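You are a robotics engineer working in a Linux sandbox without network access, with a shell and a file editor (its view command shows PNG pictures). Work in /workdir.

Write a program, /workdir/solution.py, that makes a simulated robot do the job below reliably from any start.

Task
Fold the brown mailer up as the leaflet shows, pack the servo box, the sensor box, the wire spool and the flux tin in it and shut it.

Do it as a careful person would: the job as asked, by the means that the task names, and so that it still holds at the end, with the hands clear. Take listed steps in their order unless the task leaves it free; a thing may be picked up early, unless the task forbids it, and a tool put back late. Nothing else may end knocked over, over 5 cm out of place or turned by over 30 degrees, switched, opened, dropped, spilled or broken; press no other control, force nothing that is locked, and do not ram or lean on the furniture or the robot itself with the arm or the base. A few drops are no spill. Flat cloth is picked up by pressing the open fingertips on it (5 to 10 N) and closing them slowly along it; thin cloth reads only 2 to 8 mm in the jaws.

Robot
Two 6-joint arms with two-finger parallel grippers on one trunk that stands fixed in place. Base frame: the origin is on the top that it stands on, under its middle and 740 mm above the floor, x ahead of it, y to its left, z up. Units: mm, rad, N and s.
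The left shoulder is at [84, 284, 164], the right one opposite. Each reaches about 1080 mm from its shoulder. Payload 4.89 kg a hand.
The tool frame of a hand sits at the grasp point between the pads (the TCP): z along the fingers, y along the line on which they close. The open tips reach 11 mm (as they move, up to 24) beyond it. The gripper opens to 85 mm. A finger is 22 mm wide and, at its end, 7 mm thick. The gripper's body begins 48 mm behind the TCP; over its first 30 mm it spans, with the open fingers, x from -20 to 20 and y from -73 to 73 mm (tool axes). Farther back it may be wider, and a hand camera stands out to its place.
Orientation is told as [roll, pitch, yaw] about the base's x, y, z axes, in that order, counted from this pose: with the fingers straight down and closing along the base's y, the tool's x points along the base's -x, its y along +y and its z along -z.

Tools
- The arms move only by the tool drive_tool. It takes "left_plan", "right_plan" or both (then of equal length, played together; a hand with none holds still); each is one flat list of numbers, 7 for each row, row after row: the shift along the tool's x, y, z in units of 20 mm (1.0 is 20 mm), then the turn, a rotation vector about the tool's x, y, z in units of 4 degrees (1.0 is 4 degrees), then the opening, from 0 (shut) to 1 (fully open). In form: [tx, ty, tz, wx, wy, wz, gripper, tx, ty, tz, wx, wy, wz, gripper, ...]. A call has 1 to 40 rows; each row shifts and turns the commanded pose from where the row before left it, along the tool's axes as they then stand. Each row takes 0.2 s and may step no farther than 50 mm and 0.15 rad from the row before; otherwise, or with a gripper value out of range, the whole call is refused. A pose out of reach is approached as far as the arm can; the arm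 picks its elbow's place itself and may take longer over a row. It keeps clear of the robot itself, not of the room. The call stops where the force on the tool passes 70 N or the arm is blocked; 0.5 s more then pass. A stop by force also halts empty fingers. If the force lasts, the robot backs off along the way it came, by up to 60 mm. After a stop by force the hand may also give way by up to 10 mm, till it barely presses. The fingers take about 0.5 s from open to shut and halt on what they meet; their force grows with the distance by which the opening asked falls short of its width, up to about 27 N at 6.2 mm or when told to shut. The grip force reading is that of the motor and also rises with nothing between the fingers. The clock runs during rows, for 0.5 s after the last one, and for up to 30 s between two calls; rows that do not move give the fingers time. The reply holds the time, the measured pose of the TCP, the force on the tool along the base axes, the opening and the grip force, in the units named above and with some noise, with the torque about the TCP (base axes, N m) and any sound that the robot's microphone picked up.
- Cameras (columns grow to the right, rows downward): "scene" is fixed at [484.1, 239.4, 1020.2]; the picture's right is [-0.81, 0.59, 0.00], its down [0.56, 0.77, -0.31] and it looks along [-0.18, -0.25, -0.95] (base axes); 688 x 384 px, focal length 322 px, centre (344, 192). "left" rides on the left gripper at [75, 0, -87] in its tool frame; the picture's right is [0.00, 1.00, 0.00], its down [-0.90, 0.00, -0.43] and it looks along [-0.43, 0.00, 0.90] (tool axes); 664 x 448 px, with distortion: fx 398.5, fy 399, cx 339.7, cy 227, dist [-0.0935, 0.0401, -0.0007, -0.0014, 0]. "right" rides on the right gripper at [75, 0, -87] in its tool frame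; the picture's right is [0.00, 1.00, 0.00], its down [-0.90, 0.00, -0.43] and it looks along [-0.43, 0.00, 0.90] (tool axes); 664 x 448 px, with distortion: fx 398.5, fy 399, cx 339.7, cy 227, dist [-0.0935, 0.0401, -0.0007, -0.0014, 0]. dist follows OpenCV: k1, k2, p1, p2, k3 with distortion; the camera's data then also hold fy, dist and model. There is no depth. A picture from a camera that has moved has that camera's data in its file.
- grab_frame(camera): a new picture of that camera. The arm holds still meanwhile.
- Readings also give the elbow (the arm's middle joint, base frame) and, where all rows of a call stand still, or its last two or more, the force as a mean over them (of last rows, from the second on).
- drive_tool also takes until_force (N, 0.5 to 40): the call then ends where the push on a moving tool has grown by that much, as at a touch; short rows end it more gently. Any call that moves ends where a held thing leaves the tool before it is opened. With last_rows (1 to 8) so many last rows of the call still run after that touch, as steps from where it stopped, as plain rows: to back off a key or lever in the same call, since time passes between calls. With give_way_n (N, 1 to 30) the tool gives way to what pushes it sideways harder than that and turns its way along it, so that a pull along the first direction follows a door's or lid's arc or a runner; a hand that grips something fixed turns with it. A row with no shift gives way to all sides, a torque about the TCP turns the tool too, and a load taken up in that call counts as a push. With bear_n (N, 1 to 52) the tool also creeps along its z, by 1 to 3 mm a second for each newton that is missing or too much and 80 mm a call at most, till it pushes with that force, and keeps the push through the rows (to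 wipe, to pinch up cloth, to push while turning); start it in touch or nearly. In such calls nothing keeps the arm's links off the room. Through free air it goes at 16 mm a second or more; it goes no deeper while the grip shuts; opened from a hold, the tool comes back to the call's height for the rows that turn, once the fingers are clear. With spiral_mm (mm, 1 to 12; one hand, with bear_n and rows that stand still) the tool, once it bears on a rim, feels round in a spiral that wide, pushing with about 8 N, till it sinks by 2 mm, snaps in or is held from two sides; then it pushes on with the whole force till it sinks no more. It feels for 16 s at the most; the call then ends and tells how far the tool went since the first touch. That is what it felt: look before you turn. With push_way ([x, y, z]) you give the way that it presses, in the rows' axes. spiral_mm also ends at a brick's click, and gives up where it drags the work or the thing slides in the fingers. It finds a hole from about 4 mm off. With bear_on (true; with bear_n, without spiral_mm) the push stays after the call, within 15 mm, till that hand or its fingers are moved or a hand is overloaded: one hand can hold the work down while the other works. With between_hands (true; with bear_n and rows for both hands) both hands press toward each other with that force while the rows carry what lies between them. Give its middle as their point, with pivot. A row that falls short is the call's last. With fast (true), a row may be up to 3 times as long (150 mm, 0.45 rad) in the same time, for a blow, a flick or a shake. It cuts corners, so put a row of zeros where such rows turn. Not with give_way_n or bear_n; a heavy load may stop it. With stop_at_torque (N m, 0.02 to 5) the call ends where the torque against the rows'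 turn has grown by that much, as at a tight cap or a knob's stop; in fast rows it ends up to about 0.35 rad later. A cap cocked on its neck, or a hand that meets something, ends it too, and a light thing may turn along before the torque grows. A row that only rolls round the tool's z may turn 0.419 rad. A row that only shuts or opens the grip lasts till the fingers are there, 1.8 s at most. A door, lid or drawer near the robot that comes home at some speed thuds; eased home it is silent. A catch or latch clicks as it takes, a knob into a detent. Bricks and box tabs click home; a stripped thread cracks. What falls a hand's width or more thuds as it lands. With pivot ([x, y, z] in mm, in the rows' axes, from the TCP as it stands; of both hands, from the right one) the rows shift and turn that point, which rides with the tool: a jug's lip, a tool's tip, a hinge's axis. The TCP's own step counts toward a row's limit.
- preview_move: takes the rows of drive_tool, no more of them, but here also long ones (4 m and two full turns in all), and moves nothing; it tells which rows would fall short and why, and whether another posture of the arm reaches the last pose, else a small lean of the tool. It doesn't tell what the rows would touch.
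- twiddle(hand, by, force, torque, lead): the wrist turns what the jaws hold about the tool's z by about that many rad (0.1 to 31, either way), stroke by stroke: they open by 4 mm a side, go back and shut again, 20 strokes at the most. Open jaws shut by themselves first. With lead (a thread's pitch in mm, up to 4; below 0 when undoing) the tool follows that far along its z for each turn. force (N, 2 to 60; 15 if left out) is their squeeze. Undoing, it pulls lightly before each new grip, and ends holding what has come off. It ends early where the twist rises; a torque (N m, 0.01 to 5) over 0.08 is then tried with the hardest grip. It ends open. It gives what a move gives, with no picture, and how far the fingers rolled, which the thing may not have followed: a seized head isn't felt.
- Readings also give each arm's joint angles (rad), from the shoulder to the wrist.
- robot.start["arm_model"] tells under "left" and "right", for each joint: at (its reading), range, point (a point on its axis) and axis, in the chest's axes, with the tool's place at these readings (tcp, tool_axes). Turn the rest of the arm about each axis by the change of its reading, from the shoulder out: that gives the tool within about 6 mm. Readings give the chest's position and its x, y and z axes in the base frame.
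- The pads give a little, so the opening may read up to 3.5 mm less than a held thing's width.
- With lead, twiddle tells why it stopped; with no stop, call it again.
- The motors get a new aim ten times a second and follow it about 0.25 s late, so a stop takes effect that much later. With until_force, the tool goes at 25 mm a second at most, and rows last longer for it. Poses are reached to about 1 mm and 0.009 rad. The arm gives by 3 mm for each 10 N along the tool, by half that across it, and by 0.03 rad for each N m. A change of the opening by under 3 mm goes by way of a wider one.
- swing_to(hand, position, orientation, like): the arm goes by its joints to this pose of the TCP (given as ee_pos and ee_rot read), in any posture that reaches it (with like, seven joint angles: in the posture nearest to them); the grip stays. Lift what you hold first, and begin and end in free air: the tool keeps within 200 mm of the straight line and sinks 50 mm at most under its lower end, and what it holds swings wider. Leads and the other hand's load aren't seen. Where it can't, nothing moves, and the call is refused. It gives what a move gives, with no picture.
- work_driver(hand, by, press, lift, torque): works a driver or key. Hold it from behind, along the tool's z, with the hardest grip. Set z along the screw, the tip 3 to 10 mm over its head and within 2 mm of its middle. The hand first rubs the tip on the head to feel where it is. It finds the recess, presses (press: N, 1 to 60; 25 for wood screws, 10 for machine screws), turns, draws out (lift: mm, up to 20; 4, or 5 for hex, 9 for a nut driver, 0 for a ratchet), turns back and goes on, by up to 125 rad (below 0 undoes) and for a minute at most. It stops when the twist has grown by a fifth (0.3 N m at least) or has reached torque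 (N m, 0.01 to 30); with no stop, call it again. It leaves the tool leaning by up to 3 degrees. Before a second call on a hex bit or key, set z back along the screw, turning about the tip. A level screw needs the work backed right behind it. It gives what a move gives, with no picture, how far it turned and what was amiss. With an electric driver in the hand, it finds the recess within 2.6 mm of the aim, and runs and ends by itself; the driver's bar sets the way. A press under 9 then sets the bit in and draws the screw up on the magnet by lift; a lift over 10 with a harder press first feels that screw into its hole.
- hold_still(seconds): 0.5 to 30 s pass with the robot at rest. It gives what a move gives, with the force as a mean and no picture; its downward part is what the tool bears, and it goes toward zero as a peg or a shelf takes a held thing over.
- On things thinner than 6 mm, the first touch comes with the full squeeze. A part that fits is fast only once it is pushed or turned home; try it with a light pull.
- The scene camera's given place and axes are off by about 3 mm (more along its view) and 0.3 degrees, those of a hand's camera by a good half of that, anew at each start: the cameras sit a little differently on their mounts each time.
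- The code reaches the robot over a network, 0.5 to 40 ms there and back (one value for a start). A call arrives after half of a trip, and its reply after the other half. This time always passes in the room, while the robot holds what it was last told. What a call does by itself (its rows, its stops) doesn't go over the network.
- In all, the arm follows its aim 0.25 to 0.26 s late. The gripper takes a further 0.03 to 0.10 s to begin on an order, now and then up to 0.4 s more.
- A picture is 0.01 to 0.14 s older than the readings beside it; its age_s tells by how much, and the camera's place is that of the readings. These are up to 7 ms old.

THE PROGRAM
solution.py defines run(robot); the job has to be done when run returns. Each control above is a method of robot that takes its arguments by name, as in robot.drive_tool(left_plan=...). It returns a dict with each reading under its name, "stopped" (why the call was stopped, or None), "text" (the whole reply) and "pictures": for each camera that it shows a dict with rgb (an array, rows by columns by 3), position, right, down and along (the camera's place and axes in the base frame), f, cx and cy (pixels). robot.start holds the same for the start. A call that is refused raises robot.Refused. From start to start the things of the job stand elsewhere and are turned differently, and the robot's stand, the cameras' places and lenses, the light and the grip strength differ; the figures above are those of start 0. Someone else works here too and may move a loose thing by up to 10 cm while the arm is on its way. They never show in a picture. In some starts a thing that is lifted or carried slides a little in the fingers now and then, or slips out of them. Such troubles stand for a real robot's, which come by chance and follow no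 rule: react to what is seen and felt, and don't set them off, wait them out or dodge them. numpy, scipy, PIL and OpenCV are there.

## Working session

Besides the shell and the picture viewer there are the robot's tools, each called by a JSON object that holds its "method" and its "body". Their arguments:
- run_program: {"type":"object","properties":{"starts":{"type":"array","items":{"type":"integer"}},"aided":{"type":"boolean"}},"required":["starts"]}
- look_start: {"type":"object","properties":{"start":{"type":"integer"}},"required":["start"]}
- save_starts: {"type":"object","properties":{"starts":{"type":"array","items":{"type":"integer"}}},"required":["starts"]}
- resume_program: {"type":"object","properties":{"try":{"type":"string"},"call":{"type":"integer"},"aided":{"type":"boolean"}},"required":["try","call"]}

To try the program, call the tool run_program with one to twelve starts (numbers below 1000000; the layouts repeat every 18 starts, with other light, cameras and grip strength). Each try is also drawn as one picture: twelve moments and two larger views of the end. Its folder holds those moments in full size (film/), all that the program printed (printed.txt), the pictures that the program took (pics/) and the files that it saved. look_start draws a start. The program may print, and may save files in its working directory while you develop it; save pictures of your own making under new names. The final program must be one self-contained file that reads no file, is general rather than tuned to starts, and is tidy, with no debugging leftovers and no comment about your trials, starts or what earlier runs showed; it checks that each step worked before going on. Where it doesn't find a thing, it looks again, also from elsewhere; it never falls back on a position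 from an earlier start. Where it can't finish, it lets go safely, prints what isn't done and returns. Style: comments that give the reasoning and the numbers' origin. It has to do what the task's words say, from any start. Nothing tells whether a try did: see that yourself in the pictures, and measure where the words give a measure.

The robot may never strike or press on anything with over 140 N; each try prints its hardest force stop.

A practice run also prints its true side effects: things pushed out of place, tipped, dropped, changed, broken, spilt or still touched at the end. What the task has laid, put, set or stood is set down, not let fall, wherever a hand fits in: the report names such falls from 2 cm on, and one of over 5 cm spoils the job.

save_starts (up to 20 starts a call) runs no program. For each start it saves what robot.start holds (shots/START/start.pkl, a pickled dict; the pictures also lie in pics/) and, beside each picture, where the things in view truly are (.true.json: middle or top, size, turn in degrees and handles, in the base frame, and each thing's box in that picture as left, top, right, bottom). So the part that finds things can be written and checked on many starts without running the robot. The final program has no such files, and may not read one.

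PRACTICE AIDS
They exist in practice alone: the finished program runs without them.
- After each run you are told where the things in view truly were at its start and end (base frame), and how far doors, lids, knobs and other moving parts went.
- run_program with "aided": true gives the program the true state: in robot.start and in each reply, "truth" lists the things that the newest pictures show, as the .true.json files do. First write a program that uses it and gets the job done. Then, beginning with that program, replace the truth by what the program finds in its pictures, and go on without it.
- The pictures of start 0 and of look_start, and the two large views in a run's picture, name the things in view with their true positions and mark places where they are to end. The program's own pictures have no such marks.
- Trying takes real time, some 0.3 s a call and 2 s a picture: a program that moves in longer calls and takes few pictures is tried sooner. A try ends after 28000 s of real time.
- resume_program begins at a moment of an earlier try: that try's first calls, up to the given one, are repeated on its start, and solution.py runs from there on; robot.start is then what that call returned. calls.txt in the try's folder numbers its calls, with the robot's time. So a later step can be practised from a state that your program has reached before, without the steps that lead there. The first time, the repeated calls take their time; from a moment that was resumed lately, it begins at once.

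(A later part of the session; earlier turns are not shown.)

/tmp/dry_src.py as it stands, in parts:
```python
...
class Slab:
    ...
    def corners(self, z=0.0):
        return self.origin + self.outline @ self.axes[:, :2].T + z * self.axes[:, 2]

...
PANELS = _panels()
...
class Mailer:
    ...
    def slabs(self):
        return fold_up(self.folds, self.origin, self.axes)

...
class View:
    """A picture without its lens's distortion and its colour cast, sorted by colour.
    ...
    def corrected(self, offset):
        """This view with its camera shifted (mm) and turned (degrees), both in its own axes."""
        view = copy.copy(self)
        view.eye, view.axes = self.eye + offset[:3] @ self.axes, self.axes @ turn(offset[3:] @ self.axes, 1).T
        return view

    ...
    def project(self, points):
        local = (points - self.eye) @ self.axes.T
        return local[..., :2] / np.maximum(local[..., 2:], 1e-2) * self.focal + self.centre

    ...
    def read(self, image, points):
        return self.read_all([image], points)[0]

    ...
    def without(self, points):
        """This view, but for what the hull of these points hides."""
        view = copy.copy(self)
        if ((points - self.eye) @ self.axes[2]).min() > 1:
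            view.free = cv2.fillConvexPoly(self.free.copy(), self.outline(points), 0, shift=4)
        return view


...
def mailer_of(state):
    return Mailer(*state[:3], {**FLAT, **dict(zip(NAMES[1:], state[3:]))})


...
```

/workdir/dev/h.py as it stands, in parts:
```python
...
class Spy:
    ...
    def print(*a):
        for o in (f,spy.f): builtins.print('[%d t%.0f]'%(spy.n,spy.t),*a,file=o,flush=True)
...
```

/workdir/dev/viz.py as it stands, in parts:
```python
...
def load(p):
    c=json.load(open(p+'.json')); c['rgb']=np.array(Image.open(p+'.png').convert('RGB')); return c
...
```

```bash
cd /workdir; cat dev/h.py; for s in 0 5 7 11; do echo == $s; grep  "BAD\|\] (\|FAILED\|CRASH\|in box\|END\|Not \|The mailer\|slide" runs/043_start$s/log.txt | cut -c1-170; done
```

```text
# ======== dev harness
import time, pickle, traceback, builtins, os, resource
np.set_printoptions(precision=1,suppress=True,linewidth=220)
TN={'front':'front wall','back':'back wall','lid':'lid','tuck':'tuck flap'}
for s_,w_ in ((1,'right'),(-1,'left')):
    for a_,b_ in (('front ear','front ear'),('back ear','back ear'),('wing','lid wing'),('outer','outer wall'),('top','wall top'),('inner','inner wall')): TN[a_,s_]=w_+' '+b_
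SHORT={k:(k if isinstance(k,str) else ''.join(w[0] for w in k[0].split())+'+-'[k[1]<0]) for k in TN}
class Enough(BaseException): pass
class Spy:
    def __init__(s,robot):
        s.r=robot; s.start=robot.start; s.Refused=robot.Refused; s.T={}; s.seen=set(); s.note(robot.start); s.b=None; s.n=0; s.told={}; s.h='left'; s.t=robot.start['time']; s.f=open('rows.txt','w')
    def note(s,l):
        s.seen=set()
        for t in l.get('truth',[]): s.T[t['name']]=t; s.seen.add(t['name'])
        return l
    def folds(s): return ' '.join('%s=%d'%(SHORT[k],s.T['brown mailer '+n]['now']) for k,n in TN.items() if 'brown mailer '+n in s.T and s.told.get(k,0)!=round(s.T['brown mailer '+n]['now']) and not s.told.update({k:round(s.T['brown mailer '+n]['now'])}))
    def __getattr__(s,name):
        f=getattr(s.r,name)
        def g(**k):
            if s.t>STOP_T: raise Enough()
            l=s.note(f(**k)); s.n+=1; s.t=l.get('time',s.t)
            if name in('drive_tool','hold_still'):
                h=s.h='left' if 'left_plan' in k else 'right' if 'right_plan' in k else s.h; m=s.b.mailer or Mailer(0,0,0); t=s.T.get('brown mailer',{})
                F=np.array(l.get(h+'_mean force',l[h+'_force']))
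                builtins.print(' #%d %s t%.0f'%(s.n,h[0],l['time']),m.from_base(np.array(l[h+'_ee_pos'])),'F',F@m.axes,'w%.1f'%l[h+'_gripper_width'],s.folds(),'H',np.array(l[OTHER[h]+'_force'])@m.axes,m.from_base(np.array(t.get('centre',[0,0,0])))[:2],'%.0f'%wrap(t.get('yaw',0)-m.yaw),t.get('tilt') or '',(l['stopped'] or '')[:110],[x for x in l['text'].split('\n') if 'lick' in x or 'hear' in x or 'thud' in x] or '',file=s.f,flush=True)
            return l
        return g
_run=run
def run(robot):
    global print
    f=open('log.txt','w'); spy=Spy(robot); recs=[]; t0=time.time()
    def print(*a):
        for o in (f,spy.f): builtins.print('[%d t%.0f]'%(spy.n,spy.t),*a,file=o,flush=True)
    def true_mailer(b):
        t=spy.T.get('brown mailer')
        return t and Mailer(t['centre'][0],t['centre'][1],t['yaw'],{**b.mailer.folds,**{k:spy.T['brown mailer '+n]['now'] for k,n in TN.items() if 'brown mailer '+n in spy.seen}})
    def compare(b,tag,names=()):
        m=true_mailer(b)
        if not m: return print('   ',tag,b.mailer.place,' '.join('%s=%.0f'%(SHORT[k],b.mailer.folds[k]) for k in names))
        e=np.r_[m.from_base(b.mailer.origin)[:2],wrap(b.mailer.yaw-m.yaw)]; d={k:b.mailer.folds[k]-m.folds[k] for k in TN}
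        fast=[k for s in SIDES if latched(m.folds,s) and latched(b.mailer.folds,s) for k in double_wall(s)]
        bad=length(e[:2])>4 or abs(e[2])>2.5 or any(abs(d[k])>10 for k in TN if k not in fast)
        print('   ',tag,'err',e,' '.join('%s=%.0f(%+.0f)'%(SHORT[k],m.folds[k],d[k]) for k in TN if k in names or abs(d[k])>4 and k not in fast),'BAD' if bad else '')
        if bad and OVERRIDE: b.adopt(state_of(m))
    def wrap_method(cls,name):
        def deco(g):
            old=getattr(cls,name); setattr(cls,name,lambda *a,**k:g(old,*a,**k))
        return deco
    @wrap_method(Lookout,'__init__')
    def _(old,b,r): spy.b=b; b.mailer=None; old(b,r)
    @wrap_method(Lookout,'view')
    def _(old,b,camera,picture=None):
        v=old(b,camera,picture); B=[b.arms.balls(h) for h in HANDS]
        v.rec=dict(call=0 if picture else spy.n,camera=camera,balls=np.vstack([B[0][0],B[1][0]]).astype('f4'),radii=np.r_[B[0][1],B[1][1]].astype('f4'),mount=b.mounts[camera].copy(),truth=[spy.T[n] for n in spy.seen],leaflet=b.leaflet and b.leaflet.corners(),board=b.board and b.board.corners(4),pose=b.arms.pose(camera) if camera!='scene' else None)
        recs.append(('view',v.rec)); return v
    @wrap_method(Lookout,'judge')
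    def _(old,b,views,guesses,limits,spread):
        t=time.process_time(); fit=old(b,views,guesses,limits,spread); m=true_mailer(b)
        recs.append(('judge',dict(views=[v.rec for v in views],guesses=guesses,limits=limits,spread=spread,state=fit.state,truth=m and state_of(m))))
        print('      judge',[v.rec['call'] for v in views],views[-1].camera,'match %.2f stray %.2f'%(fit.match,stray_share(views,fit.state)),'sig',fit.sigma[:3],[round(float(fit.sigma[SLOT[n]]),1) for n in limits],'%.1fs'%(time.process_time()-t)); return fit
    @wrap_method(Lookout,'look')
    def _(old,b,outcomes=({},),limits=None,**k):
        try: old(b,outcomes,limits,**k)
        except Trouble as e:
            print('    LOOK FAILED',e)
            if not OVERRIDE: raise
        compare(b,'look',list(limits or ()))
    @wrap_method(Lookout,'glance')
    def _(old,b,hand):
        was=b.mailer.place
        try: return old(b,hand)
        finally: compare(b,'glance moved %s'%(b.mailer.place-was))
    @wrap_method(Lookout,'find_room')
    def _(old,b,views,margin):
        r=old(b,views,margin); T=spy.T; ax=lambda s:np.degrees(np.arctan2(s.axes[1,0],s.axes[0,0]))
        tr=lambda key:[(np.array(t['centre'][:2]),t['yaw']) for n,t in T.items() if key in n and 'centre' in t][:1]
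        print('    room',r,'table',b.room.table.origin[:2],'%.0f'%ax(b.room.table),'leaflet',(b.leaflet.origin+96*heading(ax(b.leaflet)+90))[:2],'%.0f'%ax(b.leaflet),tr('leaflet'),'board',b.board.origin[:2],'%.0f'%ax(b.board),tr('board'),'blank',b.mailer.place); return r
    @wrap_method(Lookout,'calibrate')
    def _(old,b):
        old(b); print('    mounts',*[np.round(b.mounts[h]*[1,1,1,10,10,10],1) for h in HANDS]); compare(b,'calibrated')
    @wrap_method(Lookout,'note_things')
    def _(old,b,view,things=None,enough=SEEN):
        found=old(b,view,things,enough); out=[]
        for t in things or b.things:
            T=spy.T.get(t.name)
            if t in found: out.append('%s %s'%(t.name[:4],'%s/%s'%(t.place,t.foot) if not T else np.r_[t.place[:2]-T['centre'][:2],0 if t.round else wrap(t.place[2]-T['yaw'],180),t.foot+t.height/2-T['centre'][2]]))
            elif things: out.append(t.name[:4]+' MISSED')
            if things and T and t.foot==CARD: out.append('in box at %s %.0f'%(true_mailer(b).from_base(np.array(T['centre'])),wrap(T['yaw']-b.mailer.yaw,180)))
        print('    things',view.rec['call'],view.camera,*out); return found
    @wrap_method(Thing,'slide_in')
    def _(old,t,view,p,R):
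        r=old(t,view,p,R); T=spy.T.get(t.name); print('    slide_in',r,T and (np.array(T['centre'])-p)@R); return r
    @wrap_method(Worker,'slide')
    def _(old,b,h,g,c): print('  slide',h,'clamp' if g.clamps else 'drag',c[0],c[-1],len(c)); old(b,h,g,c)
    @wrap_method(Worker,'bring_out')
    def _(old,b,t): was=t.place; old(b,t); print('  brought out',was,t.place,b.grasp[1:])
    @wrap_method(Worker,'prepare')
    def _(old,b,task):
        h,m=old(b,task); o=b.holding and b.holding[1]
        print('  prepared',h,m.p[2],m.R[2][:,2]*100,'hold',o and (o.p[3],o.R[3][:,2]*100),'cpu %.0f real %.0f mem %d'%(time.process_time(),time.time()-t0,resource.getrusage(0).ru_maxrss/1e3)); return h,m
    try: (RUN or _run)(spy)
    except Enough: print('ENOUGH')
    except Exception: print('CRASH',traceback.format_exc())
    print('END cpu %.0f real %.0f'%(time.process_time(),time.time()-t0),os.getpid(),os.cpu_count())
    pickle.dump(recs,open('recs.pkl','wb'))
== 0
[50 t125]   slide left clamp [304.1 -88.5  71.9] [ 276.1 -116.5  221.9] 11
[74 t168] (the left arm did not get through: it fell short)
[89 t195] (the left arm did not get through: it fell short)
[102 t219] (the left arm did not get through: it fell short)
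[107 t229]   slide left clamp [ 275.8 -117.1 -138.2] [ 275.8 -145.1  101.8] 9
[136 t289]   slide left clamp [ 274.8 -147.5  101.9] [ 302.8 -147.5  446.9] 2
[182 t385] (the right arm did not get through: stopped in row 15 (left hand): the force on the tool passed its limit at 70 N (the readings are from after the stop); the c
[206 t439]   slide right clamp [ 350.6 -153.2   76.1] [ 322.6 -433.2  421.1] 11
[225 t492]     look err [0.3 1.2 0.1] back=81(+1) be+=90(-92) BAD
[234 t518]   slide right clamp [ 322.1 -431.8   61. ] [ 322.1 -291.8  241. ] 13
[279 t622]   slide right clamp [ 323.6 -287.5 -118.5] [ 323.6 -203.5  -73.5] 4
[321 t693]     look err [-0.1 -1.   0.7] back=90(+0) o-=90(-1) t-=93(-49) i-=86(+6) BAD
[365 t775]     look err [-2.2 -1.9 -0.5] back=89(-0) o+=90(-3) t+=95(-51) i+=85(+18) BAD
[377 t794]     slide_in -0.5 [ 0.3  0.1 16.5]
[377 t794]     slide_in -0.5 [ 0.3  0.1 16.5]
[377 t794]     slide_in -0.5 [ 0.3  0.1 16.5]
[377 t794]     slide_in -0.5 [ 0.3  0.1 16.5]
[385 t806]     things 385 right serv [-0.  -0.5  0.5  0. ] in box at [ -0.2 -18.4  12. ] -0
[394 t822]     slide_in 1.0 [ 0.3  0.3 17.5]
[394 t822]     slide_in 1.0 [ 0.3  0.3 17.5]
[394 t822]     slide_in 1.0 [ 0.3  0.3 17.5]
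[394 t822]     slide_in 1.0 [ 0.3  0.3 17.5]
[401 t832]     things 401 right sens [ 1.2  0.   0.5 -0.5] in box at [ 0.  26.7 12. ] -0
[411 t850]     slide_in -1.0 [-1.7  0.3 18.3]
[411 t850]     slide_in -1.0 [-1.7  0.3 18.3]
[411 t850]     slide_in -1.0 [-1.7  0.3 18.3]
[411 t850]     slide_in -1.0 [-1.7  0.3 18.3]
[419 t862]     things 419 left wire [-0.3 -0.1  0.   0. ] in box at [-52.9   2.   12. ] -47
[434 t894]   brought out [198.2 329.5   0. ] [215.3 305.   12.9] ('right', (280, 15, 39), 59)
[444 t909]     glance moved [-1.4 16.9 -0.7] err [-18.3   2.   -0.8]  BAD
[444 t909] (the mailer is not as it was)
[466 t950]     slide_in -1.5 [-0.6  0.3 17.8]
[466 t950]     slide_in -1.5 [-0.6  0.3 17.8]
[466 t950]     slide_in -1.5 [-0.6  0.3 17.8]
[466 t950]     slide_in -1.5 [-0.6  0.3 17.8]
[473 t962]     things 473 right flux [ 0.5 -0.1  0.  -0.5] in box at [50.9  2.6 12. ] -46
[473 t962]   slide left clamp [ 328.  -197.2  -77.2] [300.   -1.2 -62.2] 8
[501 t1028]   slide left clamp [302.5  -0.8 -62.3] [ 274.5 -168.8  222.7] 7
[590 t1218]     glance moved [ 1.1 -1.6 -0.5] err [-5.4 -0.1  0.3] lid=92(-6) tuck=88(-6) BAD
[601 t1251]     glance moved [-0.3  0.7 -0.2] err [-0.5 -0.4  0. ] lid=92(-8) tuck=87(+35) BAD
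[611 t1281]     glance moved [-0.7 -0.5  0. ] err [0.5 0.4 0.3] lid=92(-8) tuck=87(+30) BAD
[623 t1316]     glance moved [-2.1 -0.8 -0.1] err [ 1.7 -0.4  0.2] lid=92(-8) tuck=87(+30) BAD
[632 t1350]     glance moved [-1.4  0.9  0.1] err [-0.6 -1.4  0.3] lid=92(-8) tuck=87(+30) BAD
[639 t1380] Not finished: 5 tries to press the lid down failed.
[639 t1380] Not packed: nothing
[639 t1380] The mailer is not known to be shut.
[639 t1380] END cpu 111 real 3627 5468 2
== 5
[44 t108] (the hands find no way to start the tuck flap)
[49 t122]   slide right clamp [301.5 -85.1  61. ] [189.5 110.9 166. ] 8
[80 t191]   slide right clamp [188.5 110.  165.6] [328.5 110.  180.6] 6
[84 t205] (the left arm cannot make way)
[86 t208]   slide right clamp [187.7 109.5 165.8] [187.7 -30.5 285.8] 9
[134 t324]   slide left clamp [190.2 -31.  -73.7] [274.2  -3.   31.3] 8
[185 t448] (the right arm did not get through: stopped in row 12 (right hand): the force on the tool passed its limit at 73 N (the readings are from after the stop); the 
[266 t629]     look err [ 1.  -2.7  1.4] back=90(-0) o-=90(-2) t-=93(-49) i-=86(+21) BAD
[310 t714]     look err [-1.3 -1.  -0.5] back=90(-1) o+=90(-3) t+=89(-47) i+=90(+7) BAD
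[322 t732]     slide_in 0.5 [ 0.   0.2 15.9]
[322 t732]     slide_in 0.5 [ 0.   0.2 15.9]
[322 t732]     slide_in 0.5 [ 0.   0.2 15.9]
[322 t732]     slide_in 0.5 [ 0.   0.2 15.9]
[329 t744]     things 329 right serv [-0.1 -1.   0.3  0. ] in box at [ -0.  -17.5  12. ] -1
[339 t760]     slide_in 2.0 [-0.4  0.  19.2]
[339 t760]     slide_in 2.0 [-0.4  0.  19.2]
[339 t760]     slide_in 2.0 [-0.4  0.  19.2]
[339 t760]     slide_in 2.0 [-0.4  0.  19.2]
[346 t771]     things 346 right sens [ 0.6  0.  -0.7 -0.5] in box at [ 1.2 27.3 12. ] 0
[356 t786]     slide_in -1.0 [-0.3 -0.1 17.8]
[356 t786]     slide_in -1.0 [-0.3 -0.1 17.8]
[356 t786]     slide_in -1.0 [-0.3 -0.1 17.8]
[356 t786]     slide_in -1.0 [-0.3 -0.1 17.8]
[363 t797]     things 363 right wire [ 1.2 -0.3  0.   0. ] in box at [-52.8   0.5  12. ] 30
[373 t815]     slide_in 0.5 [ 0.2  0.2 20.6]
[373 t815]     slide_in 0.5 [ 0.2  0.2 20.6]
[373 t815]     slide_in 0.5 [ 0.2  0.2 20.6]
[373 t815]     slide_in 0.5 [ 0.2  0.2 20.6]
[380 t826]     things 380 right flux [ 0.9  0.2  0.  -0.5] in box at [52.5 -0.  12. ] 51
[396 t876]   slide left clamp [280.7  -8.9  30.9] [308.7 -64.9 150.9] 9
[404 t901]     glance moved [-0.3 -1.7 -0. ] err [ 0.3 -4.3  0.8]  BAD
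[428 t958]   slide left clamp [307.3 -62.  150.7] [ 279.3 -202.   465.7] 6
[505 t1120]     look err [ 0.9 -1.  -0.3] lid=91(-11) tuck=85(+0) BAD
[519 t1160]     look err [ 0.6 -0.4 -0.3] lid=91(-5) tuck=88(+40) BAD
[519 t1160] The mailer is folded, packed and shut.
[519 t1160] END cpu 91 real 3078 5471 2
== 7
[50 t129]   slide left clamp [211.6 -91.7  61.6] [239.6 -35.7 181.6] 9
[117 t258]     glance moved [ 0.8 -7.2  0.3] err [0.8 6.3 0.2]  BAD
[151 t367]   slide right clamp [ 243.2  -39.  -177. ] [ 243.2 -179.   153. ] 6
[181 t458]   slide left clamp [ 243.  -179.2  153.1] [ 243.  -123.2  348.1] 14
[209 t518]     glance moved [5.3 0.5 0.7] err [ 3.9 -1.4 -0.2]  BAD
[235 t574]     look err [-0.1 -1.6  0.2] back=89(-0) o+=90(-1) t+=94(-49) i+=86(+23) BAD
[235 t574]   slide left clamp [ 247. -120.   -9.] [ 219. -232.   -9.] 5
[299 t706]     look err [ 1.7 -0.6  0.2] back=89(+0) o-=90(-1) t-=93(-88) i-=86(-1) BAD
[299 t706]   slide left clamp [ 224. -233.   -9.] [ 280. -177.    6.] 3
[321 t747]     slide_in -0.5 [-0.  -0.3 16. ]
[321 t747]     slide_in -0.5 [-0.  -0.3 16. ]
[321 t747]     slide_in -0.5 [-0.  -0.3 16. ]
[321 t747]     slide_in -0.5 [-0.  -0.3 16. ]
[328 t757]     things 328 right serv [-0.5  0.1  2.1  0. ] in box at [ -2.9 -17.8  12. ] 0
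[341 t782]   brought out [ 54.3 274.7  93.3] [151.4 209.1 141.6] ('left', (0, -45, np.float64(34.0)), np.float64(54.0))
[352 t802]     slide_in 1.0 [ 0.9 -0.2 17.4]
[352 t802]     slide_in 1.0 [ 0.9 -0.2 17.4]
[352 t802]     slide_in 1.0 [ 0.9 -0.2 17.4]
[352 t802]     slide_in 1.0 [ 0.9 -0.2 17.4]
[360 t815]     things 360 right sens [ 0.5  1.2  0.9 -0.5] in box at [ 0.8 27.1 12. ] 0
[375 t839]   brought out [169.4 292.3   0. ] [292.8 139.   15.1] ('right', (280, 15, 38), 58)
[385 t852]     slide_in 0.0 [-0.  -0.5 19.2]
[385 t852]     slide_in 0.0 [-0.  -0.5 19.2]
[385 t852]     slide_in 0.0 [-0.  -0.5 19.2]
[385 t852]     slide_in 0.0 [-0.  -0.5 19.2]
[392 t864]     things 392 right wire [-0.2 -0.1  0.   0. ] in box at [-51.2   0.4  12. ] -1
[403 t883]     glance moved [-15.9  -1.1  -1.4] err [-16.4   0.   -1.6]  BAD
[403 t883] (the mailer is not as it was)
[426 t926]     glance moved [-16.5   1.6  -1.9] err [-16.3   0.9  -2.1]  BAD
[426 t926] (the mailer is not as it was)
[447 t962]     glance moved [-7.6 -0.7 -1. ] err [-8.3 -0.3 -0.8]  BAD
[447 t962]     slide_in 0.5 [ 1.1 -0.4 18.6]
[447 t962]     slide_in 0.5 [ 1.1 -0.4 18.6]
[447 t962]     slide_in 0.5 [ 1.1 -0.4 18.6]
[447 t962]     slide_in 0.5 [ 1.1 -0.4 18.6]
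[454 t974]     things 454 right flux [-0.8 -0.9  0.  -0.5] in box at [49.4  0.8 12. ] 20
[471 t1022]   slide left clamp [ 281.1 -178.6    6. ] [ 225.1 -122.6  291. ] 6
[505 t1095] (the right arm did not get through: it fell short)
[558 t1208]     look err [-0.  -1.6 -0.4] lid=94(-12) tuck=85(+20) BAD
[567 t1227] The mailer is folded, packed and shut.
[567 t1227] END cpu 96 real 3245 5464 2
== 11
[20 t47]   slide left drag [126.2  80.6 -87. ] [ 14.2 108.6 -87. ] 9
[56 t117]   slide right drag [111.   78.3 -86.7] [ 13.  120.3 -86.7] 8
[81 t186]   slide left drag [ 26.2 127.7 -84.9] [278.2 211.7 -84.9] 19
[87 t195]     glance moved [-0.4 -1.1 -0. ] err [-0.4  1.8  0.1] back=40(+34) BAD
[97 t217]     look err [ 1.1  0.6 -0.2] tuck=28(+21) BAD
[113 t271]   slide left drag [ 96.8 137.5 -86.1] [194.8 123.5 -86.1] 8
[177 t397]     glance moved [  42.8 -111.6    2.4] err [14.2 10.2  2.7]  BAD
[177 t397] (the mailer is not as it was)
[183 t403]   slide left clamp [217.   13.3 -83.2] [329.  461.3  51.8] 17
[204 t451] (the left arm did not get through: it fell short)
[223 t481]     glance moved [ 113.7 -122.5    6. ] err [-109.9 -125.5    6.4]  BAD
[223 t481] (the mailer is not as it was)
[228 t489]   slide left clamp [332.6 422.3  84.3] [416.6 422.3 414.3] 4
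[271 t587]     LOOK FAILED the mailer cannot be made out
[271 t587]     look err [ 1.3 -0.6 -0.1] front=90(-0) back=58(+10) lid=-34(+14) fe+=88(+5) BAD
[296 t649]     LOOK FAILED the mailer cannot be made out
[366 t827]     look err [ 0.2 -0.5 -0.1] back=88(+1) o-=90(-1) t-=86(-64) i-=94(-21) BAD
[411 t923]     look err [-0.5  4.  -0.3] back=88(+2) o+=88(+0) t+=2(+0) i+=80(+0) BAD
[411 t923] (the hands find no way to roll the right side in)
[413 t931]     look err [-0.7  2.1 -0.4] t+=90(-87) BAD
[425 t962]     slide_in 1.5 [ 0.9  0.5 17.9]
[425 t962]     slide_in 1.5 [ 0.9  0.5 17.9]
[425 t962]     slide_in 1.5 [ 0.9  0.5 17.9]
[425 t962]     slide_in 1.5 [ 0.9  0.5 17.9]
[432 t972]     things 432 left serv [ 1.4 -0.4  0.6  0. ] in box at [  0.3 -18.9  12. ] 0
[445 t996]   brought out [ 201.3 -351.5  -21.3] [ 211.7 -302.6  -24.6] ('left', (90, 30, 50), 70)
[455 t1014]     slide_in 1.5 [ 0.2  0.1 18.4]
[455 t1014]     slide_in 1.5 [ 0.2  0.1 18.4]
[455 t1014]     slide_in 1.5 [ 0.2  0.1 18.4]
[455 t1014]     slide_in 1.5 [ 0.2  0.1 18.4]
[462 t1024]     things 462 left sens [-0.6 -0.6  0.3 -0.5] in box at [ 1.1 25.8 12. ] 0
[471 t1042]     slide_in 1.5 [-1.1  0.4 21.3]
[471 t1042]     slide_in 1.5 [-1.1  0.4 21.3]
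[471 t1042]     slide_in 1.5 [-1.1  0.4 21.3]
[471 t1042]     slide_in 1.5 [-1.1  0.4 21.3]
[478 t1052]     things 478 left wire [-0.2 -0.1  0.   0. ] in box at [-49.6   1.2  12. ] -74
[488 t1072]     glance moved [-60.4  93.5  -4.1] err [ 44.7 101.2  -4.7]  BAD
[488 t1072] (the mailer is not as it was)
[509 t1120]     glance moved [-64.5  91.1  -3.1] err [ 40.9 102.   -3.3]  BAD
[509 t1120] (the mailer is not as it was)
[530 t1165]     glance moved [-64.7  91.3  -3.2] err [ 41.1 101.9  -3.5]  BAD
[530 t1165] (the mailer is not as it was)
[552 t1214]     glance moved [-63.5  99.4   1.7] err [ 48.1 105.3   1.4]  BAD
[552 t1214] (the mailer is not as it was)
[573 t1263]     glance moved [-58.2  99.8  -1.2] err [ 51.3 102.7  -1.6]  BAD
[573 t1263] (the mailer is not as it was)
[595 t1311]     glance moved [-61.2  99.8  -0.2] err [ 50.  103.9  -0.4]  BAD
[595 t1311] (the mailer is not as it was)
[598 t1326]     LOOK FAILED the right arm did not get through: stopped in row 14 (right hand): the arm was blocked; the commanded pose is now the measured one
[610 t1351]     glance moved [-63.3  90.3  -2.9] err [ 41.2 102.3  -2.9]  BAD
[610 t1351] (the mailer is not as it was)
[616 t1371]     LOOK FAILED no hand gets to where it could look
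[628 t1412]     slide_in -3.5 [ 0.7  0.  13.8]
[628 t1412]     slide_in -3.5 [ 0.7  0.  13.8]
[628 t1412]     slide_in -3.5 [ 0.7  0.  13.8]
[628 t1412]     slide_in -3.5 [ 0.7  0.  13.8]
[635 t1424]     things 635 left flux MISSED in box at [48.3 -0.  12. ] -81
[635 t1424]   slide left clamp [430.8 427.6  56.9] [206.8 119.6 281.9] 12
[662 t1485]   slide left clamp [207.8 117.6 -78.4] [291.8 145.6  71.6] 11
[773 t1728] The mailer is folded, packed and shut.
[773 t1728] END cpu 199 real 4323 5494 2
```

```bash
cd /workdir; cat src/52_view.py; ls runs/043_start11 runs/043_start11/pics | head -20; ls dev; du -sh runs; df -h . | tail -1
```

```text
# ---------------------------------------------------------------------------- pictures
MAST_BALLS = np.vstack([MAST_FOOT, [(*(POLE_START + t * POLE_WAY), POLE_RADIUS) for t in np.arange(0, 1100, 22.0)]])


def ramp(values, low, high):
    return np.clip((values - low) / (high - low), 0, 1)


def hidden(eye, rays, balls, radii):
    """Which unit rays from an eye meet one of the balls. Those round the eye itself are left out."""
    offsets = balls - eye
    far = length(offsets) > radii + 14
    return (rays @ offsets[far].T > np.sqrt(_dot(offsets, offsets) - np.minimum(radii, length(offsets)) ** 2 + 1e-6)[far]).any(-1)


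class View:
    """A picture without its lens's distortion and its colour cast, sorted by colour.

    Colours are told by two logarithmic ratios, which do not change with brightness. Against the robot's own
    grey parts, green over red and blue over green read about (0.16, -0.04) on the table and
    (-0.15, -0.22) on card; the packing board is a little richer than card."""

    def __init__(self, picture, balls, radii, camera):
        self.camera, self.eye = camera, np.array(picture["position"], float)
        self.axes = np.array([picture[name] for name in ("right", "down", "along")], float)
        self.focal = np.array([picture["f"], picture.get("fy", picture["f"])], float)
        self.centre = np.array([picture["cx"], picture["cy"]]) - 0.5
        rgb = np.ascontiguousarray(picture["rgb"][..., :3])
        if "dist" in picture:
            lens = np.array([[self.focal[0], 0, self.centre[0]], [0, self.focal[1], self.centre[1]], [0, 0, 1]])
            rgb = cv2.undistort(rgb, lens, np.array(picture["dist"], float))
        self.size = rgb.shape[1::-1]
        balls, radii = np.vstack([balls, MAST_BALLS[:, :3]]), np.r_[radii, MAST_BALLS[:, 3]]
        rays = self.rays(4)
        self.free = 1 - self.enlarged(hidden(self.eye, rays, balls, radii + 4))
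        self.free[[0, 1, -2, -1]], self.free[:, [0, 1, -2, -1]] = 0, 0
        logs = np.log(cv2.GaussianBlur(rgb.astype(np.float32), (0, 0), 0.8) + 4)
        ratios = np.diff(logs, axis=2)
        grey = self.enlarged(hidden(self.eye, rays, balls[:-len(MAST_BALLS)], 0.55 * radii[:-len(MAST_BALLS)])) > 0.5
        self.ratios = ratios - (np.median(ratios[grey], 0) if grey.sum() > 300 else 0)
        self.light = logs.mean(2) - 4
        a, b = self.ratios[..., 0], self.ratios[..., 1]
        warmth, off_hue = -0.56 * a - 0.83 * b, np.abs(0.83 * a - 0.56 * b)
        self.brown = ramp(warmth, 0.07, 0.19) * ramp(off_hue - 0.25 * warmth, 0.14, 0.06) * ramp(warmth, 0.85, 0.7)
        self.green = ramp(a, 0.05, 0.11) * ramp(b - 0.5 * a, 0.04, -0.02)
        # Cut edges show their flutes, so they stand out from the card behind them by contrast.
        mean, square = [cv2.GaussianBlur(self.light ** power, (0, 0), np.clip(1.1 * self.focal[0] / self.eye[2], 1.2, 3))
                        for power in (1, 2)]
        self.contrast = np.sqrt(np.abs(square - mean ** 2))

    def corrected(self, offset):
        """This view with its camera shifted (mm) and turned (degrees), both in its own axes."""
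        view = copy.copy(self)
        view.eye, view.axes = self.eye + offset[:3] @ self.axes, self.axes @ turn(offset[3:] @ self.axes, 1).T
        return view

    def rays(self, step):
        """Unit rays through the middles of blocks of pixels."""
        columns, rows = [(np.arange(n // step) + 0.5) * n / (n // step) - 0.5 for n in self.size]
        pixels = (np.stack(np.meshgrid(columns, rows), -1) - self.centre) / self.focal
        return unit(pixels @ self.axes[:2] + self.axes[2])

    def enlarged(self, blocks):
        return cv2.resize(blocks.astype(np.float32), self.size)

    def project(self, points):
        local = (points - self.eye) @ self.axes.T
        return local[..., :2] / np.maximum(local[..., 2:], 1e-2) * self.focal + self.centre

    def read_all(self, images, points):
        """The values of some images where these points appear, 0 outside of them."""
        pixels = self.project(points).clip(-9, 4000).astype(np.float32)
        count = pixels[..., 0].size
        rows = np.resize(pixels, (count // 1000 + 1, 1000, 2))
        return [cv2.remap(image.astype(np.float32, copy=False), rows, None, cv2.INTER_LINEAR).ravel()[:count].reshape(pixels.shape[:-1])
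                for image in images]

    def read(self, image, points):
        return self.read_all([image], points)[0]

    def read_card(self, points):
        return self.read_all([self.brown, self.contrast, self.free], points)

    def outline(self, points):
        """The hull of some points' images, for OpenCV's drawing with 4 bits of fraction."""
        return cv2.convexHull(np.round(16 * self.project(points).clip(-4000, 4000)).astype(np.int32))

    def without(self, points):
        """This view, but for what the hull of these points hides."""
        view = copy.copy(self)
        if ((points - self.eye) @ self.axes[2]).min() > 1:
            view.free = cv2.fillConvexPoly(self.free.copy(), self.outline(points), 0, shift=4)
        return view

runs/043_start11:
calls.txt
film
film.png
log.txt
pics
printed.txt
recs.pkl
rows.txt
solution.py

runs/043_start11/pics:
000_left.json
000_left.png
000_right.json
000_right.png
000_scene.json
000_scene.png
003_right.json
003_right.png
base0.py
c1.py
c2.py
c3.py
c4.py
chk1.py
chk2.py
draw.py
dry.py
dry2.py
e1.py
e10.py
e2.py
e3.py
e4.py
e5.py
e6.py
e7.py
e8.py
e9.py
f1.py
f2.py
f3.py
f4.py
f5.py
fake.py
frac.py
h.py
kin.py
p1.py
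p2.py
p3.py
p4.py
p5.py
sub.py
t1.py
t2.py
v1.py
v2.py
viz.py
why.py
x0.py
x1.py
x2.py
x3.py
485M	runs
/dev/vda        252G  2.0G   80G   3% /
```

```bash
cd /workdir; cat src/54_room.py; cat dev/sub.py; cat dev/rp.py 2>/dev/null
```

```text
# ---------------------------------------------------------------------------- finding the room
# Sizes as measured in the pictures.
TABLE = np.array([850.0, 1200.0])
BOARD, BOARD_TOP = np.array([190.0, 240.0]), 8.0
LEAFLET_WIDTH, LEAFLET_FOOT, LEAFLET_SLOPE = 420.0, 96.0, np.array([0, 170.0, 265.0])
MAP_REACH = 1250.0


def top_view(views, evidence, cell, height=0.0):
    """The views' mean evidence on a level plane, as a square map round the base frame's origin (rows along x)."""
    steps = np.arange(-MAP_REACH, MAP_REACH + cell / 2, cell)
    points = np.stack([*np.meshgrid(steps, steps, indexing="ij"), np.full((len(steps),) * 2, height)], -1)
    total = sum(view.read(evidence(view) * view.free, points) for view in views)
    return total / np.maximum(sum(view.read(view.free, points) for view in views), 1)


def best_place(evidence, cell, outlines, yaws, border=0.0):
    """The (x, y, yaw) at which some outlines gather most evidence on a map while a border round
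    them gathers least, and the mean evidence that they gather there."""
    half = int((max(length(np.asarray(o)).max() for o in outlines) + border) / cell) + 2
    rows, columns = [np.flatnonzero((evidence > 0.3).any(axis)) for axis in (1, 0)]
    if not len(rows):
        return np.zeros(3), 0.0
    corner = np.maximum([rows[0] - half, columns[0] - half], 0)
    evidence, best = evidence[corner[0]:rows[-1] + half, corner[1]:columns[-1] + half].astype(np.float32), (-np.inf,)
    for yaw in yaws:
        shape = np.zeros((2 * half + 1,) * 2, np.float32)
        for outline in outlines:
            corners = (np.asarray(outline) @ turn(EZ, yaw)[:2, :2].T / cell + half)[:, ::-1]
            cv2.fillConvexPoly(shape, np.round(16 * corners).astype(np.int32), 1, shift=4)
        around = cv2.dilate(shape, np.ones((2 * int(border / cell) + 1,) * 2)) - shape
        scores = cv2.filter2D(evidence, -1, shape - 0.7 * around, borderType=cv2.BORDER_CONSTANT) / shape.sum()
        best = max(best, (scores.max(), yaw, np.unravel_index(scores.argmax(), scores.shape)))
    return np.array([*((corner + best[2]) * cell - MAP_REACH), best[1]]), best[0]


def climb(score, start, steps, rounds=4):
    """A local maximum of a function of arrays of places, by grids that get finer."""
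    offsets = np.array(sorted(itertools.product((-1, 0, 1), repeat=len(start)), key=np.count_nonzero))
    place, steps = np.array(start, float), np.array(steps, float)
    for _ in range(40):
        scores = score(place + offsets * steps)
        place = place + offsets[scores.argmax()] * steps
        if scores.argmax() == 0:
            steps, rounds = steps / 2, rounds - 1
            if not rounds:
                break
    return place, scores.max()


def centred(size):
    return rectangle(-size[0] / 2, size[0] / 2, -size[1] / 2, size[1] / 2)


def find_table(views):
    # What is neither green nor brown may still lie on the table, so it counts for less.
    evidence = top_view(views, lambda v: v.green + 0.4 * v.brown - 0.5 * (1 - v.green - v.brown), 10.0)
    yaw = best_place(evidence, 10.0, [centred(TABLE)], range(0, 180, 4))[0][2]
    place = best_place(evidence, 10.0, [centred(TABLE)], yaw + np.arange(-3, 3.1, 0.5))[0]
    return Slab(place * [1, 1, 0], turn(EZ, place[2]), centred(TABLE), 0.0)


def leaflet_slab(place):
    axes = turn(EZ, place[2])
    up = axes @ unit(LEAFLET_SLOPE)
    return Slab(place * [1, 1, 0] - LEAFLET_FOOT * axes[:, 1], np.column_stack([axes[:, 0], up, np.cross(axes[:, 0], up)]),
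                rectangle(-LEAFLET_WIDTH / 2, LEAFLET_WIDTH / 2, 0, length(LEAFLET_SLOPE)), 5.0)


def find_leaflet(views, table):
    """The leaflet leans back on its stand. It has to hide the table wherever that looks white, and nowhere where it looks green."""
    maps = []
    for view in views:
        rays = view.rays(4)
        on_table = view.enlarged(table.distance(view.eye + rays * (view.eye[2] / np.maximum(-rays[..., 2:], 1e-3))) < 1)
        green = view.green * view.free > 0.5
        table_light = np.median(view.light[green]) if green.sum() > 2000 else np.median(view.light) - 0.6
        white = (1 - view.green - view.brown) * ramp(view.light - table_light, 0.2, 0.45)
        maps.append(cv2.GaussianBlur(((white * on_table - 1.5 * view.green) * view.free).astype(np.float32), (0, 0), 3))

    def score(places, count):
        across, up = np.meshgrid(*[(np.arange(n) + 0.5) / n for n in (count + count // 3, count)])
        face = np.outer(across.ravel() - 0.5, EX) * LEAFLET_WIDTH + np.outer(up.ravel(), LEAFLET_SLOPE) - LEAFLET_FOOT * EY
        points, axes = placed(places, face)
        normals, total = axes @ unit(np.cross(EX, LEAFLET_SLOPE)), 0
        for view, image in zip(views, maps):
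            # Each point stands for as much of the table as its piece of the leaflet hides.
            rays = points - view.eye
            area = np.abs(_dot(rays, normals[:, None])) / length(rays) * np.minimum(view.eye[2] / np.maximum(-rays[..., 2], 1), 2) ** 2
            total = total + (view.read(image, points) * area).mean(1)
        return total

    spots = [table.at(x, y)[:2] for x in np.arange(-330, 331, 44) for y in np.arange(-400, 401, 50)]
    facing = np.degrees(np.arctan2(*table.axes[1::-1, 0])) + 90
    places = np.array([(*spot, facing + side + off) for spot in spots for side in (0, 180) for off in range(-45, 46, 15)])
    starts = places[np.argsort(-score(places, 6))[:4]]
    return max((climb(lambda p: score(p, 18), start, (20, 20, 6)) for start in starts), key=lambda found: found[1])


def brown_map(views, table, height):
    def evidence(view):
        return view.brown - view.green - 0.3 * (1 - view.green - view.brown)
    steps = np.arange(-MAP_REACH, MAP_REACH + 2.5, 5.0)
    near = table.distance(np.stack([*np.meshgrid(steps, steps, indexing="ij"), np.zeros((len(steps),) * 2)], -1)) < 150
    return top_view(views, evidence, 5.0, height) * near


def find_blank(views, table):
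    outlines = [panel[3] for panel in PANELS.values()]
    return best_place(brown_map(views, table, CARD), 5.0, outlines, range(0, 360, 5), 15.0)


def find_board(views, table, mailer):
    for slab in mailer.slabs().values():
        views = [view.without(slab.corners()) for view in views]
    return best_place(brown_map(views, table, BOARD_TOP), 5.0, [centred(BOARD)], range(0, 180, 4), 15.0)


def walls_by(table, leaflet, board):
    """The table stands in a corner of the room: one wall is behind the leaflet, the other at the packing board's end."""
    walls = []
    for axis, toward in ((0, heading(leaflet[2] + 90)), (1, board * [1, 1, 0] - table.origin)):
        out = table.axes[:, axis] * np.sign(table.axes[:, axis] @ toward)
        walls.append(Slab(table.origin + out * (TABLE[axis] / 2 + 500), np.column_stack([np.cross(EZ, out), EZ, out]),
                          rectangle(-3000, 3000, -100, 2000), 500.0))
    return walls

def sub(f,a,b):
    f='/workdir/'+f; s=open(f).read(); assert s.count(a)==1,(f,a,s.count(a)); open(f,'w').write(s.replace(a,b))
def between(f,a,b,new):
    f='/workdir/'+f; s=open(f).read(); assert s.count(a)==1,(f,a,s.count(a)); i=s.index(a); j=s.index(b,i+1) if b else len(s); open(f,'w').write(s[:i]+new+s[j:])
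```

```bash
cd /workdir; cat > dev/rp.py <<'EOF'
import os; os.environ['OMP_NUM_THREADS']=os.environ['OPENBLAS_NUM_THREADS']='1'
import glob,pickle,json,sys,time
for _f in sorted(glob.glob('/workdir/src/*.py')): exec(compile(open(_f).read(),_f,'exec'))
np.set_printoptions(precision=1,suppress=True,linewidth=220)
SHORT={k:(k if isinstance(k,str) else ''.join(w[0] for w in k[0].split())+'+-'[k[1]<0]) for k in PANELS}
def recs(d): return pickle.load(open('/workdir/runs/%s/recs.pkl'%d,'rb'))
def pic(d,r):
    f='/workdir/runs/%s/pics/%03d_%s'%(d,r['call'],r['camera'])
    p=json.load(open(f+'.json')); p['rgb']=cv2.imread(f+'.png')[...,::-1]; return p
def view(d,r,mask=True):
    p=pic(d,r); v=View(p,r['balls'].astype(float),r['radii'].astype(float),r['camera']).corrected(r['mount']); rgb=np.ascontiguousarray(p['rgb'])
    if 'dist' in p: rgb=cv2.undistort(rgb,np.array([[v.focal[0],0,v.centre[0]],[0,v.focal[1],v.centre[1]],[0,0,1]]),np.array(p['dist'],float))
    v.rgb=rgb; v.rec=r
    if mask and r['leaflet'] is not None: v=v.without(r['leaflet']).without(r['board'])
    return v
def overlay(v,states,cols=((0,255,0),(255,0,0),(0,0,255)),mode='rgb',text=''):
    im=v.rgb.copy() if mode=='rgb' else np.dstack([(255*v.brown).astype(np.uint8)]*3)
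    im=(im*(0.55+0.45*v.free[...,None])).astype(np.uint8)
    for s,c in zip(states,cols):
        if s is None: continue
        for sl in mailer_of(s).slabs().values():
            cs=sl.corners()
            if ((cs-v.eye)@v.axes[2]).min()>1: cv2.polylines(im,[np.round(16*v.project(cs).clip(-3000,3000)).astype(np.int32)],True,c,1,cv2.LINE_AA,4)
    cv2.putText(im,text,(5,18),0,0.6,(255,255,0),2)
    return cv2.resize(im,(664,448))
def sheet(ims,name,cols=3,scale=0.75):
    ims=[cv2.resize(i,None,fx=scale,fy=scale,interpolation=cv2.INTER_AREA) for i in ims]
    ims+= [ims[0]*0]*(-len(ims)%cols)
    cv2.imwrite(name,np.vstack([np.hstack(ims[i:i+cols]) for i in range(0,len(ims),cols)])[...,::-1])
def judges(d): return [r for k,r in recs(d) if k=='judge']
def judge_at(d,call): return [j for j in judges(d) if j['views'][-1]['call']<=call][-1]
EOF
cat > /tmp/a.py <<'EOF'
exec(open('/workdir/dev/rp.py').read())
ims=[]
for d,c in (('043_start11',488),('043_start0',444),('043_start7',403),('043_start7',117),('043_start11',223),('043_start5',404),('043_start0',601),('043_start5',505),('043_start7',558)):
    j=judge_at(d,c); v=view(d,j['views'][0]); ims.append(overlay(v,[j['truth'],j['state']],text='%s %d'%(d[4:],j['views'][0]['call'])))
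sheet(ims,'/tmp/s.png')
EOF
python3 /tmp/a.py
```

```text
Traceback (most recent call last):
  File "/tmp/a.py", line 4, in <module>
    j=judge_at(d,c); v=view(d,j['views'][0]); ims.append(overlay(v,[j['truth'],j['state']],text='%s %d'%(d[4:],j['views'][0]['call'])))
                       ~~~~^^^^^^^^^^^^^^^^^
  File "<string>", line 11, in view
  File "<string>", line 9, in pic
FileNotFoundError: [Errno 2] No such file or directory: '/workdir/runs/043_start11/pics/487_left.json'
```

View /tmp/s.png

```text
The path /tmp/s.png does not exist. Please provide a valid path.
```

```bash
cd /workdir; ls runs/043_start11/pics | grep png | tr '\n' ' ' | cut -c1-1500; echo; sed -n 1,30p runs/043_start11/calls.txt | cut -c1-150; python3 -c "
import pickle
R=pickle.load(open('runs/043_start11/recs.pkl','rb'))
print([(r['call'],r['camera'][0]) for k,r in R if k=='view'][:70])"
```

```text
000_left.png 000_right.png 000_scene.png 003_right.png 005_left.png 008_left.png 009_scene.png 012_left.png 015_left.png 017_left.png 022_right.png 025_right.png 027_right.png 031_left.png 042_left.png 045_right.png 054_left.png 069_left.png 071_left.png 073_left.png 082_right.png 086_left.png 094_right.png 104_right.png 111_left.png 121_left.png 122_scene.png 124_left.png 131_right.png 141_right.png 148_left.png 159_left.png 162_right.png 170_left.png 182_left.png 188_right.png 197_left.png 205_left.png 211_left.png 212_scene.png 214_right.png 215_scene.png 217_right.png 218_scene.png 221_left.png 233_right.png 238_left.png 247_left.png 248_scene.png 250_left.png 251_scene.png 254_left.png 259_right.png 260_scene.png 265_left.png 268_left.png 280_right.png 286_left.png 294_left.png 296_left.png 304_left.png 305_scene.png 307_left.png 308_scene.png 310_left.png 311_scene.png 317_left.png 322_right.png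 330_right.png 331_scene.png 333_right.png 334_scene.png 336_right.png 337_scene.png 340_right.png 348_right.png 350_right.png 357_right.png 360_right.png 361_scene.png 371_right.png 377_left.png 385_right.png 411_left.png 413_right.png 418_left.png 429_left.png 430_scene.png 432_left.png 458_left.png 460_left.png 465_left.png 473_left.png 480_left.png 482_left.png 493_left.png 495_left.png 504_left.png 511_left.png 513_left.png 520_left.png 527_left.png 529_left.png 537_left.png 538_scene.png 544_left.png 546_left.png 548_right.png 551_left.png 558_left.png 559_scene.png 565_lef

1 5.6 s drive_tool
2 5.6 s grab_frame
3 7.9 s drive_tool
4 7.9 s grab_frame
5 11.0 s drive_tool
6 11.0 s grab_frame
7 11.2 s grab_frame
8 19.4 s drive_tool
9 19.5 s grab_frame
10 26.3 s drive_tool
11 26.3 s grab_frame
12 29.7 s drive_tool
13 29.7 s grab_frame
14 32.8 s drive_tool
15 39.4 s drive_tool
16 39.4 s grab_frame
17 44.4 s drive_tool
18 44.5 s grab_frame
19 46.9 s drive_tool
20 46.9 s grab_frame
21 52.1 s drive_tool
22 55.6 s drive_tool
23 55.6 s grab_frame
24 57.6 s drive_tool
25 58.9 s drive_tool
26 60.0 s drive_tool
27 64.3 s drive_tool
28 65.5 s drive_tool
29 66.6 s drive_tool
30 72.2 s drive_tool
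[(0, 's'), (0, 'r'), (0, 'l'), (2, 'r'), (4, 'l'), (6, 'l'), (7, 's'), (9, 'l'), (11, 'l'), (13, 'l'), (16, 'r'), (18, 'r'), (20, 'r'), (23, 'l'), (31, 'l'), (34, 'r'), (41, 'l'), (52, 'l'), (54, 'l'), (56, 'l'), (63, 'r'), (66, 'l'), (73, 'r'), (81, 'r'), (87, 'l'), (96, 'l'), (97, 's'), (99, 'l'), (105, 'r'), (113, 'r'), (119, 'l'), (128, 'l'), (131, 'r'), (138, 'l'), (149, 'l'), (155, 'r'), (163, 'l'), (170, 'l'), (176, 'l'), (177, 's'), (179, 'r'), (180, 's'), (182, 'r'), (183, 's'), (186, 'l'), (197, 'r'), (202, 'l'), (210, 'l'), (211, 's'), (213, 'l'), (214, 's'), (217, 'l'), (222, 'r'), (223, 's'), (228, 'l'), (231, 'l'), (242, 'r'), (248, 'l'), (255, 'l'), (257, 'l'), (264, 'l'), (265, 's'), (267, 'l'), (268, 's'), (270, 'l'), (271, 's'), (277, 'l'), (282, 'r'), (289, 'r'), (290, 's')]
```

```bash
cd /workdir; python3 - <<'EOF'
from dev.sub import *
sub('dev/rp.py',"def recs(d): return pickle.load(open('/workdir/runs/%s/recs.pkl'%d,'rb'))","""@functools.lru_cache(20)
def recs(d):
    R=pickle.load(open('/workdir/runs/%s/recs.pkl'%d,'rb')); fs=sorted((f[:-4] for f in glob.glob('/workdir/runs/%s/pics/*.png'%d) if '/000_' not in f),key=lambda f:int(f.split('/')[-1].split('_')[0]))
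    V=[r for k,r in R if k=='view' and r['call']]
    for r,f in zip(V,fs): assert f.endswith(r['camera']),(f,r['call']); r['file']=f
    return R""")
sub('dev/rp.py',"f='/workdir/runs/%s/pics/%03d_%s'%(d,r['call'],r['camera'])","f=r.get('file','/workdir/runs/%s/pics/000_%s'%(d,r['camera']))")
EOF
python3 /tmp/a.py
```

```text
(no output)
```

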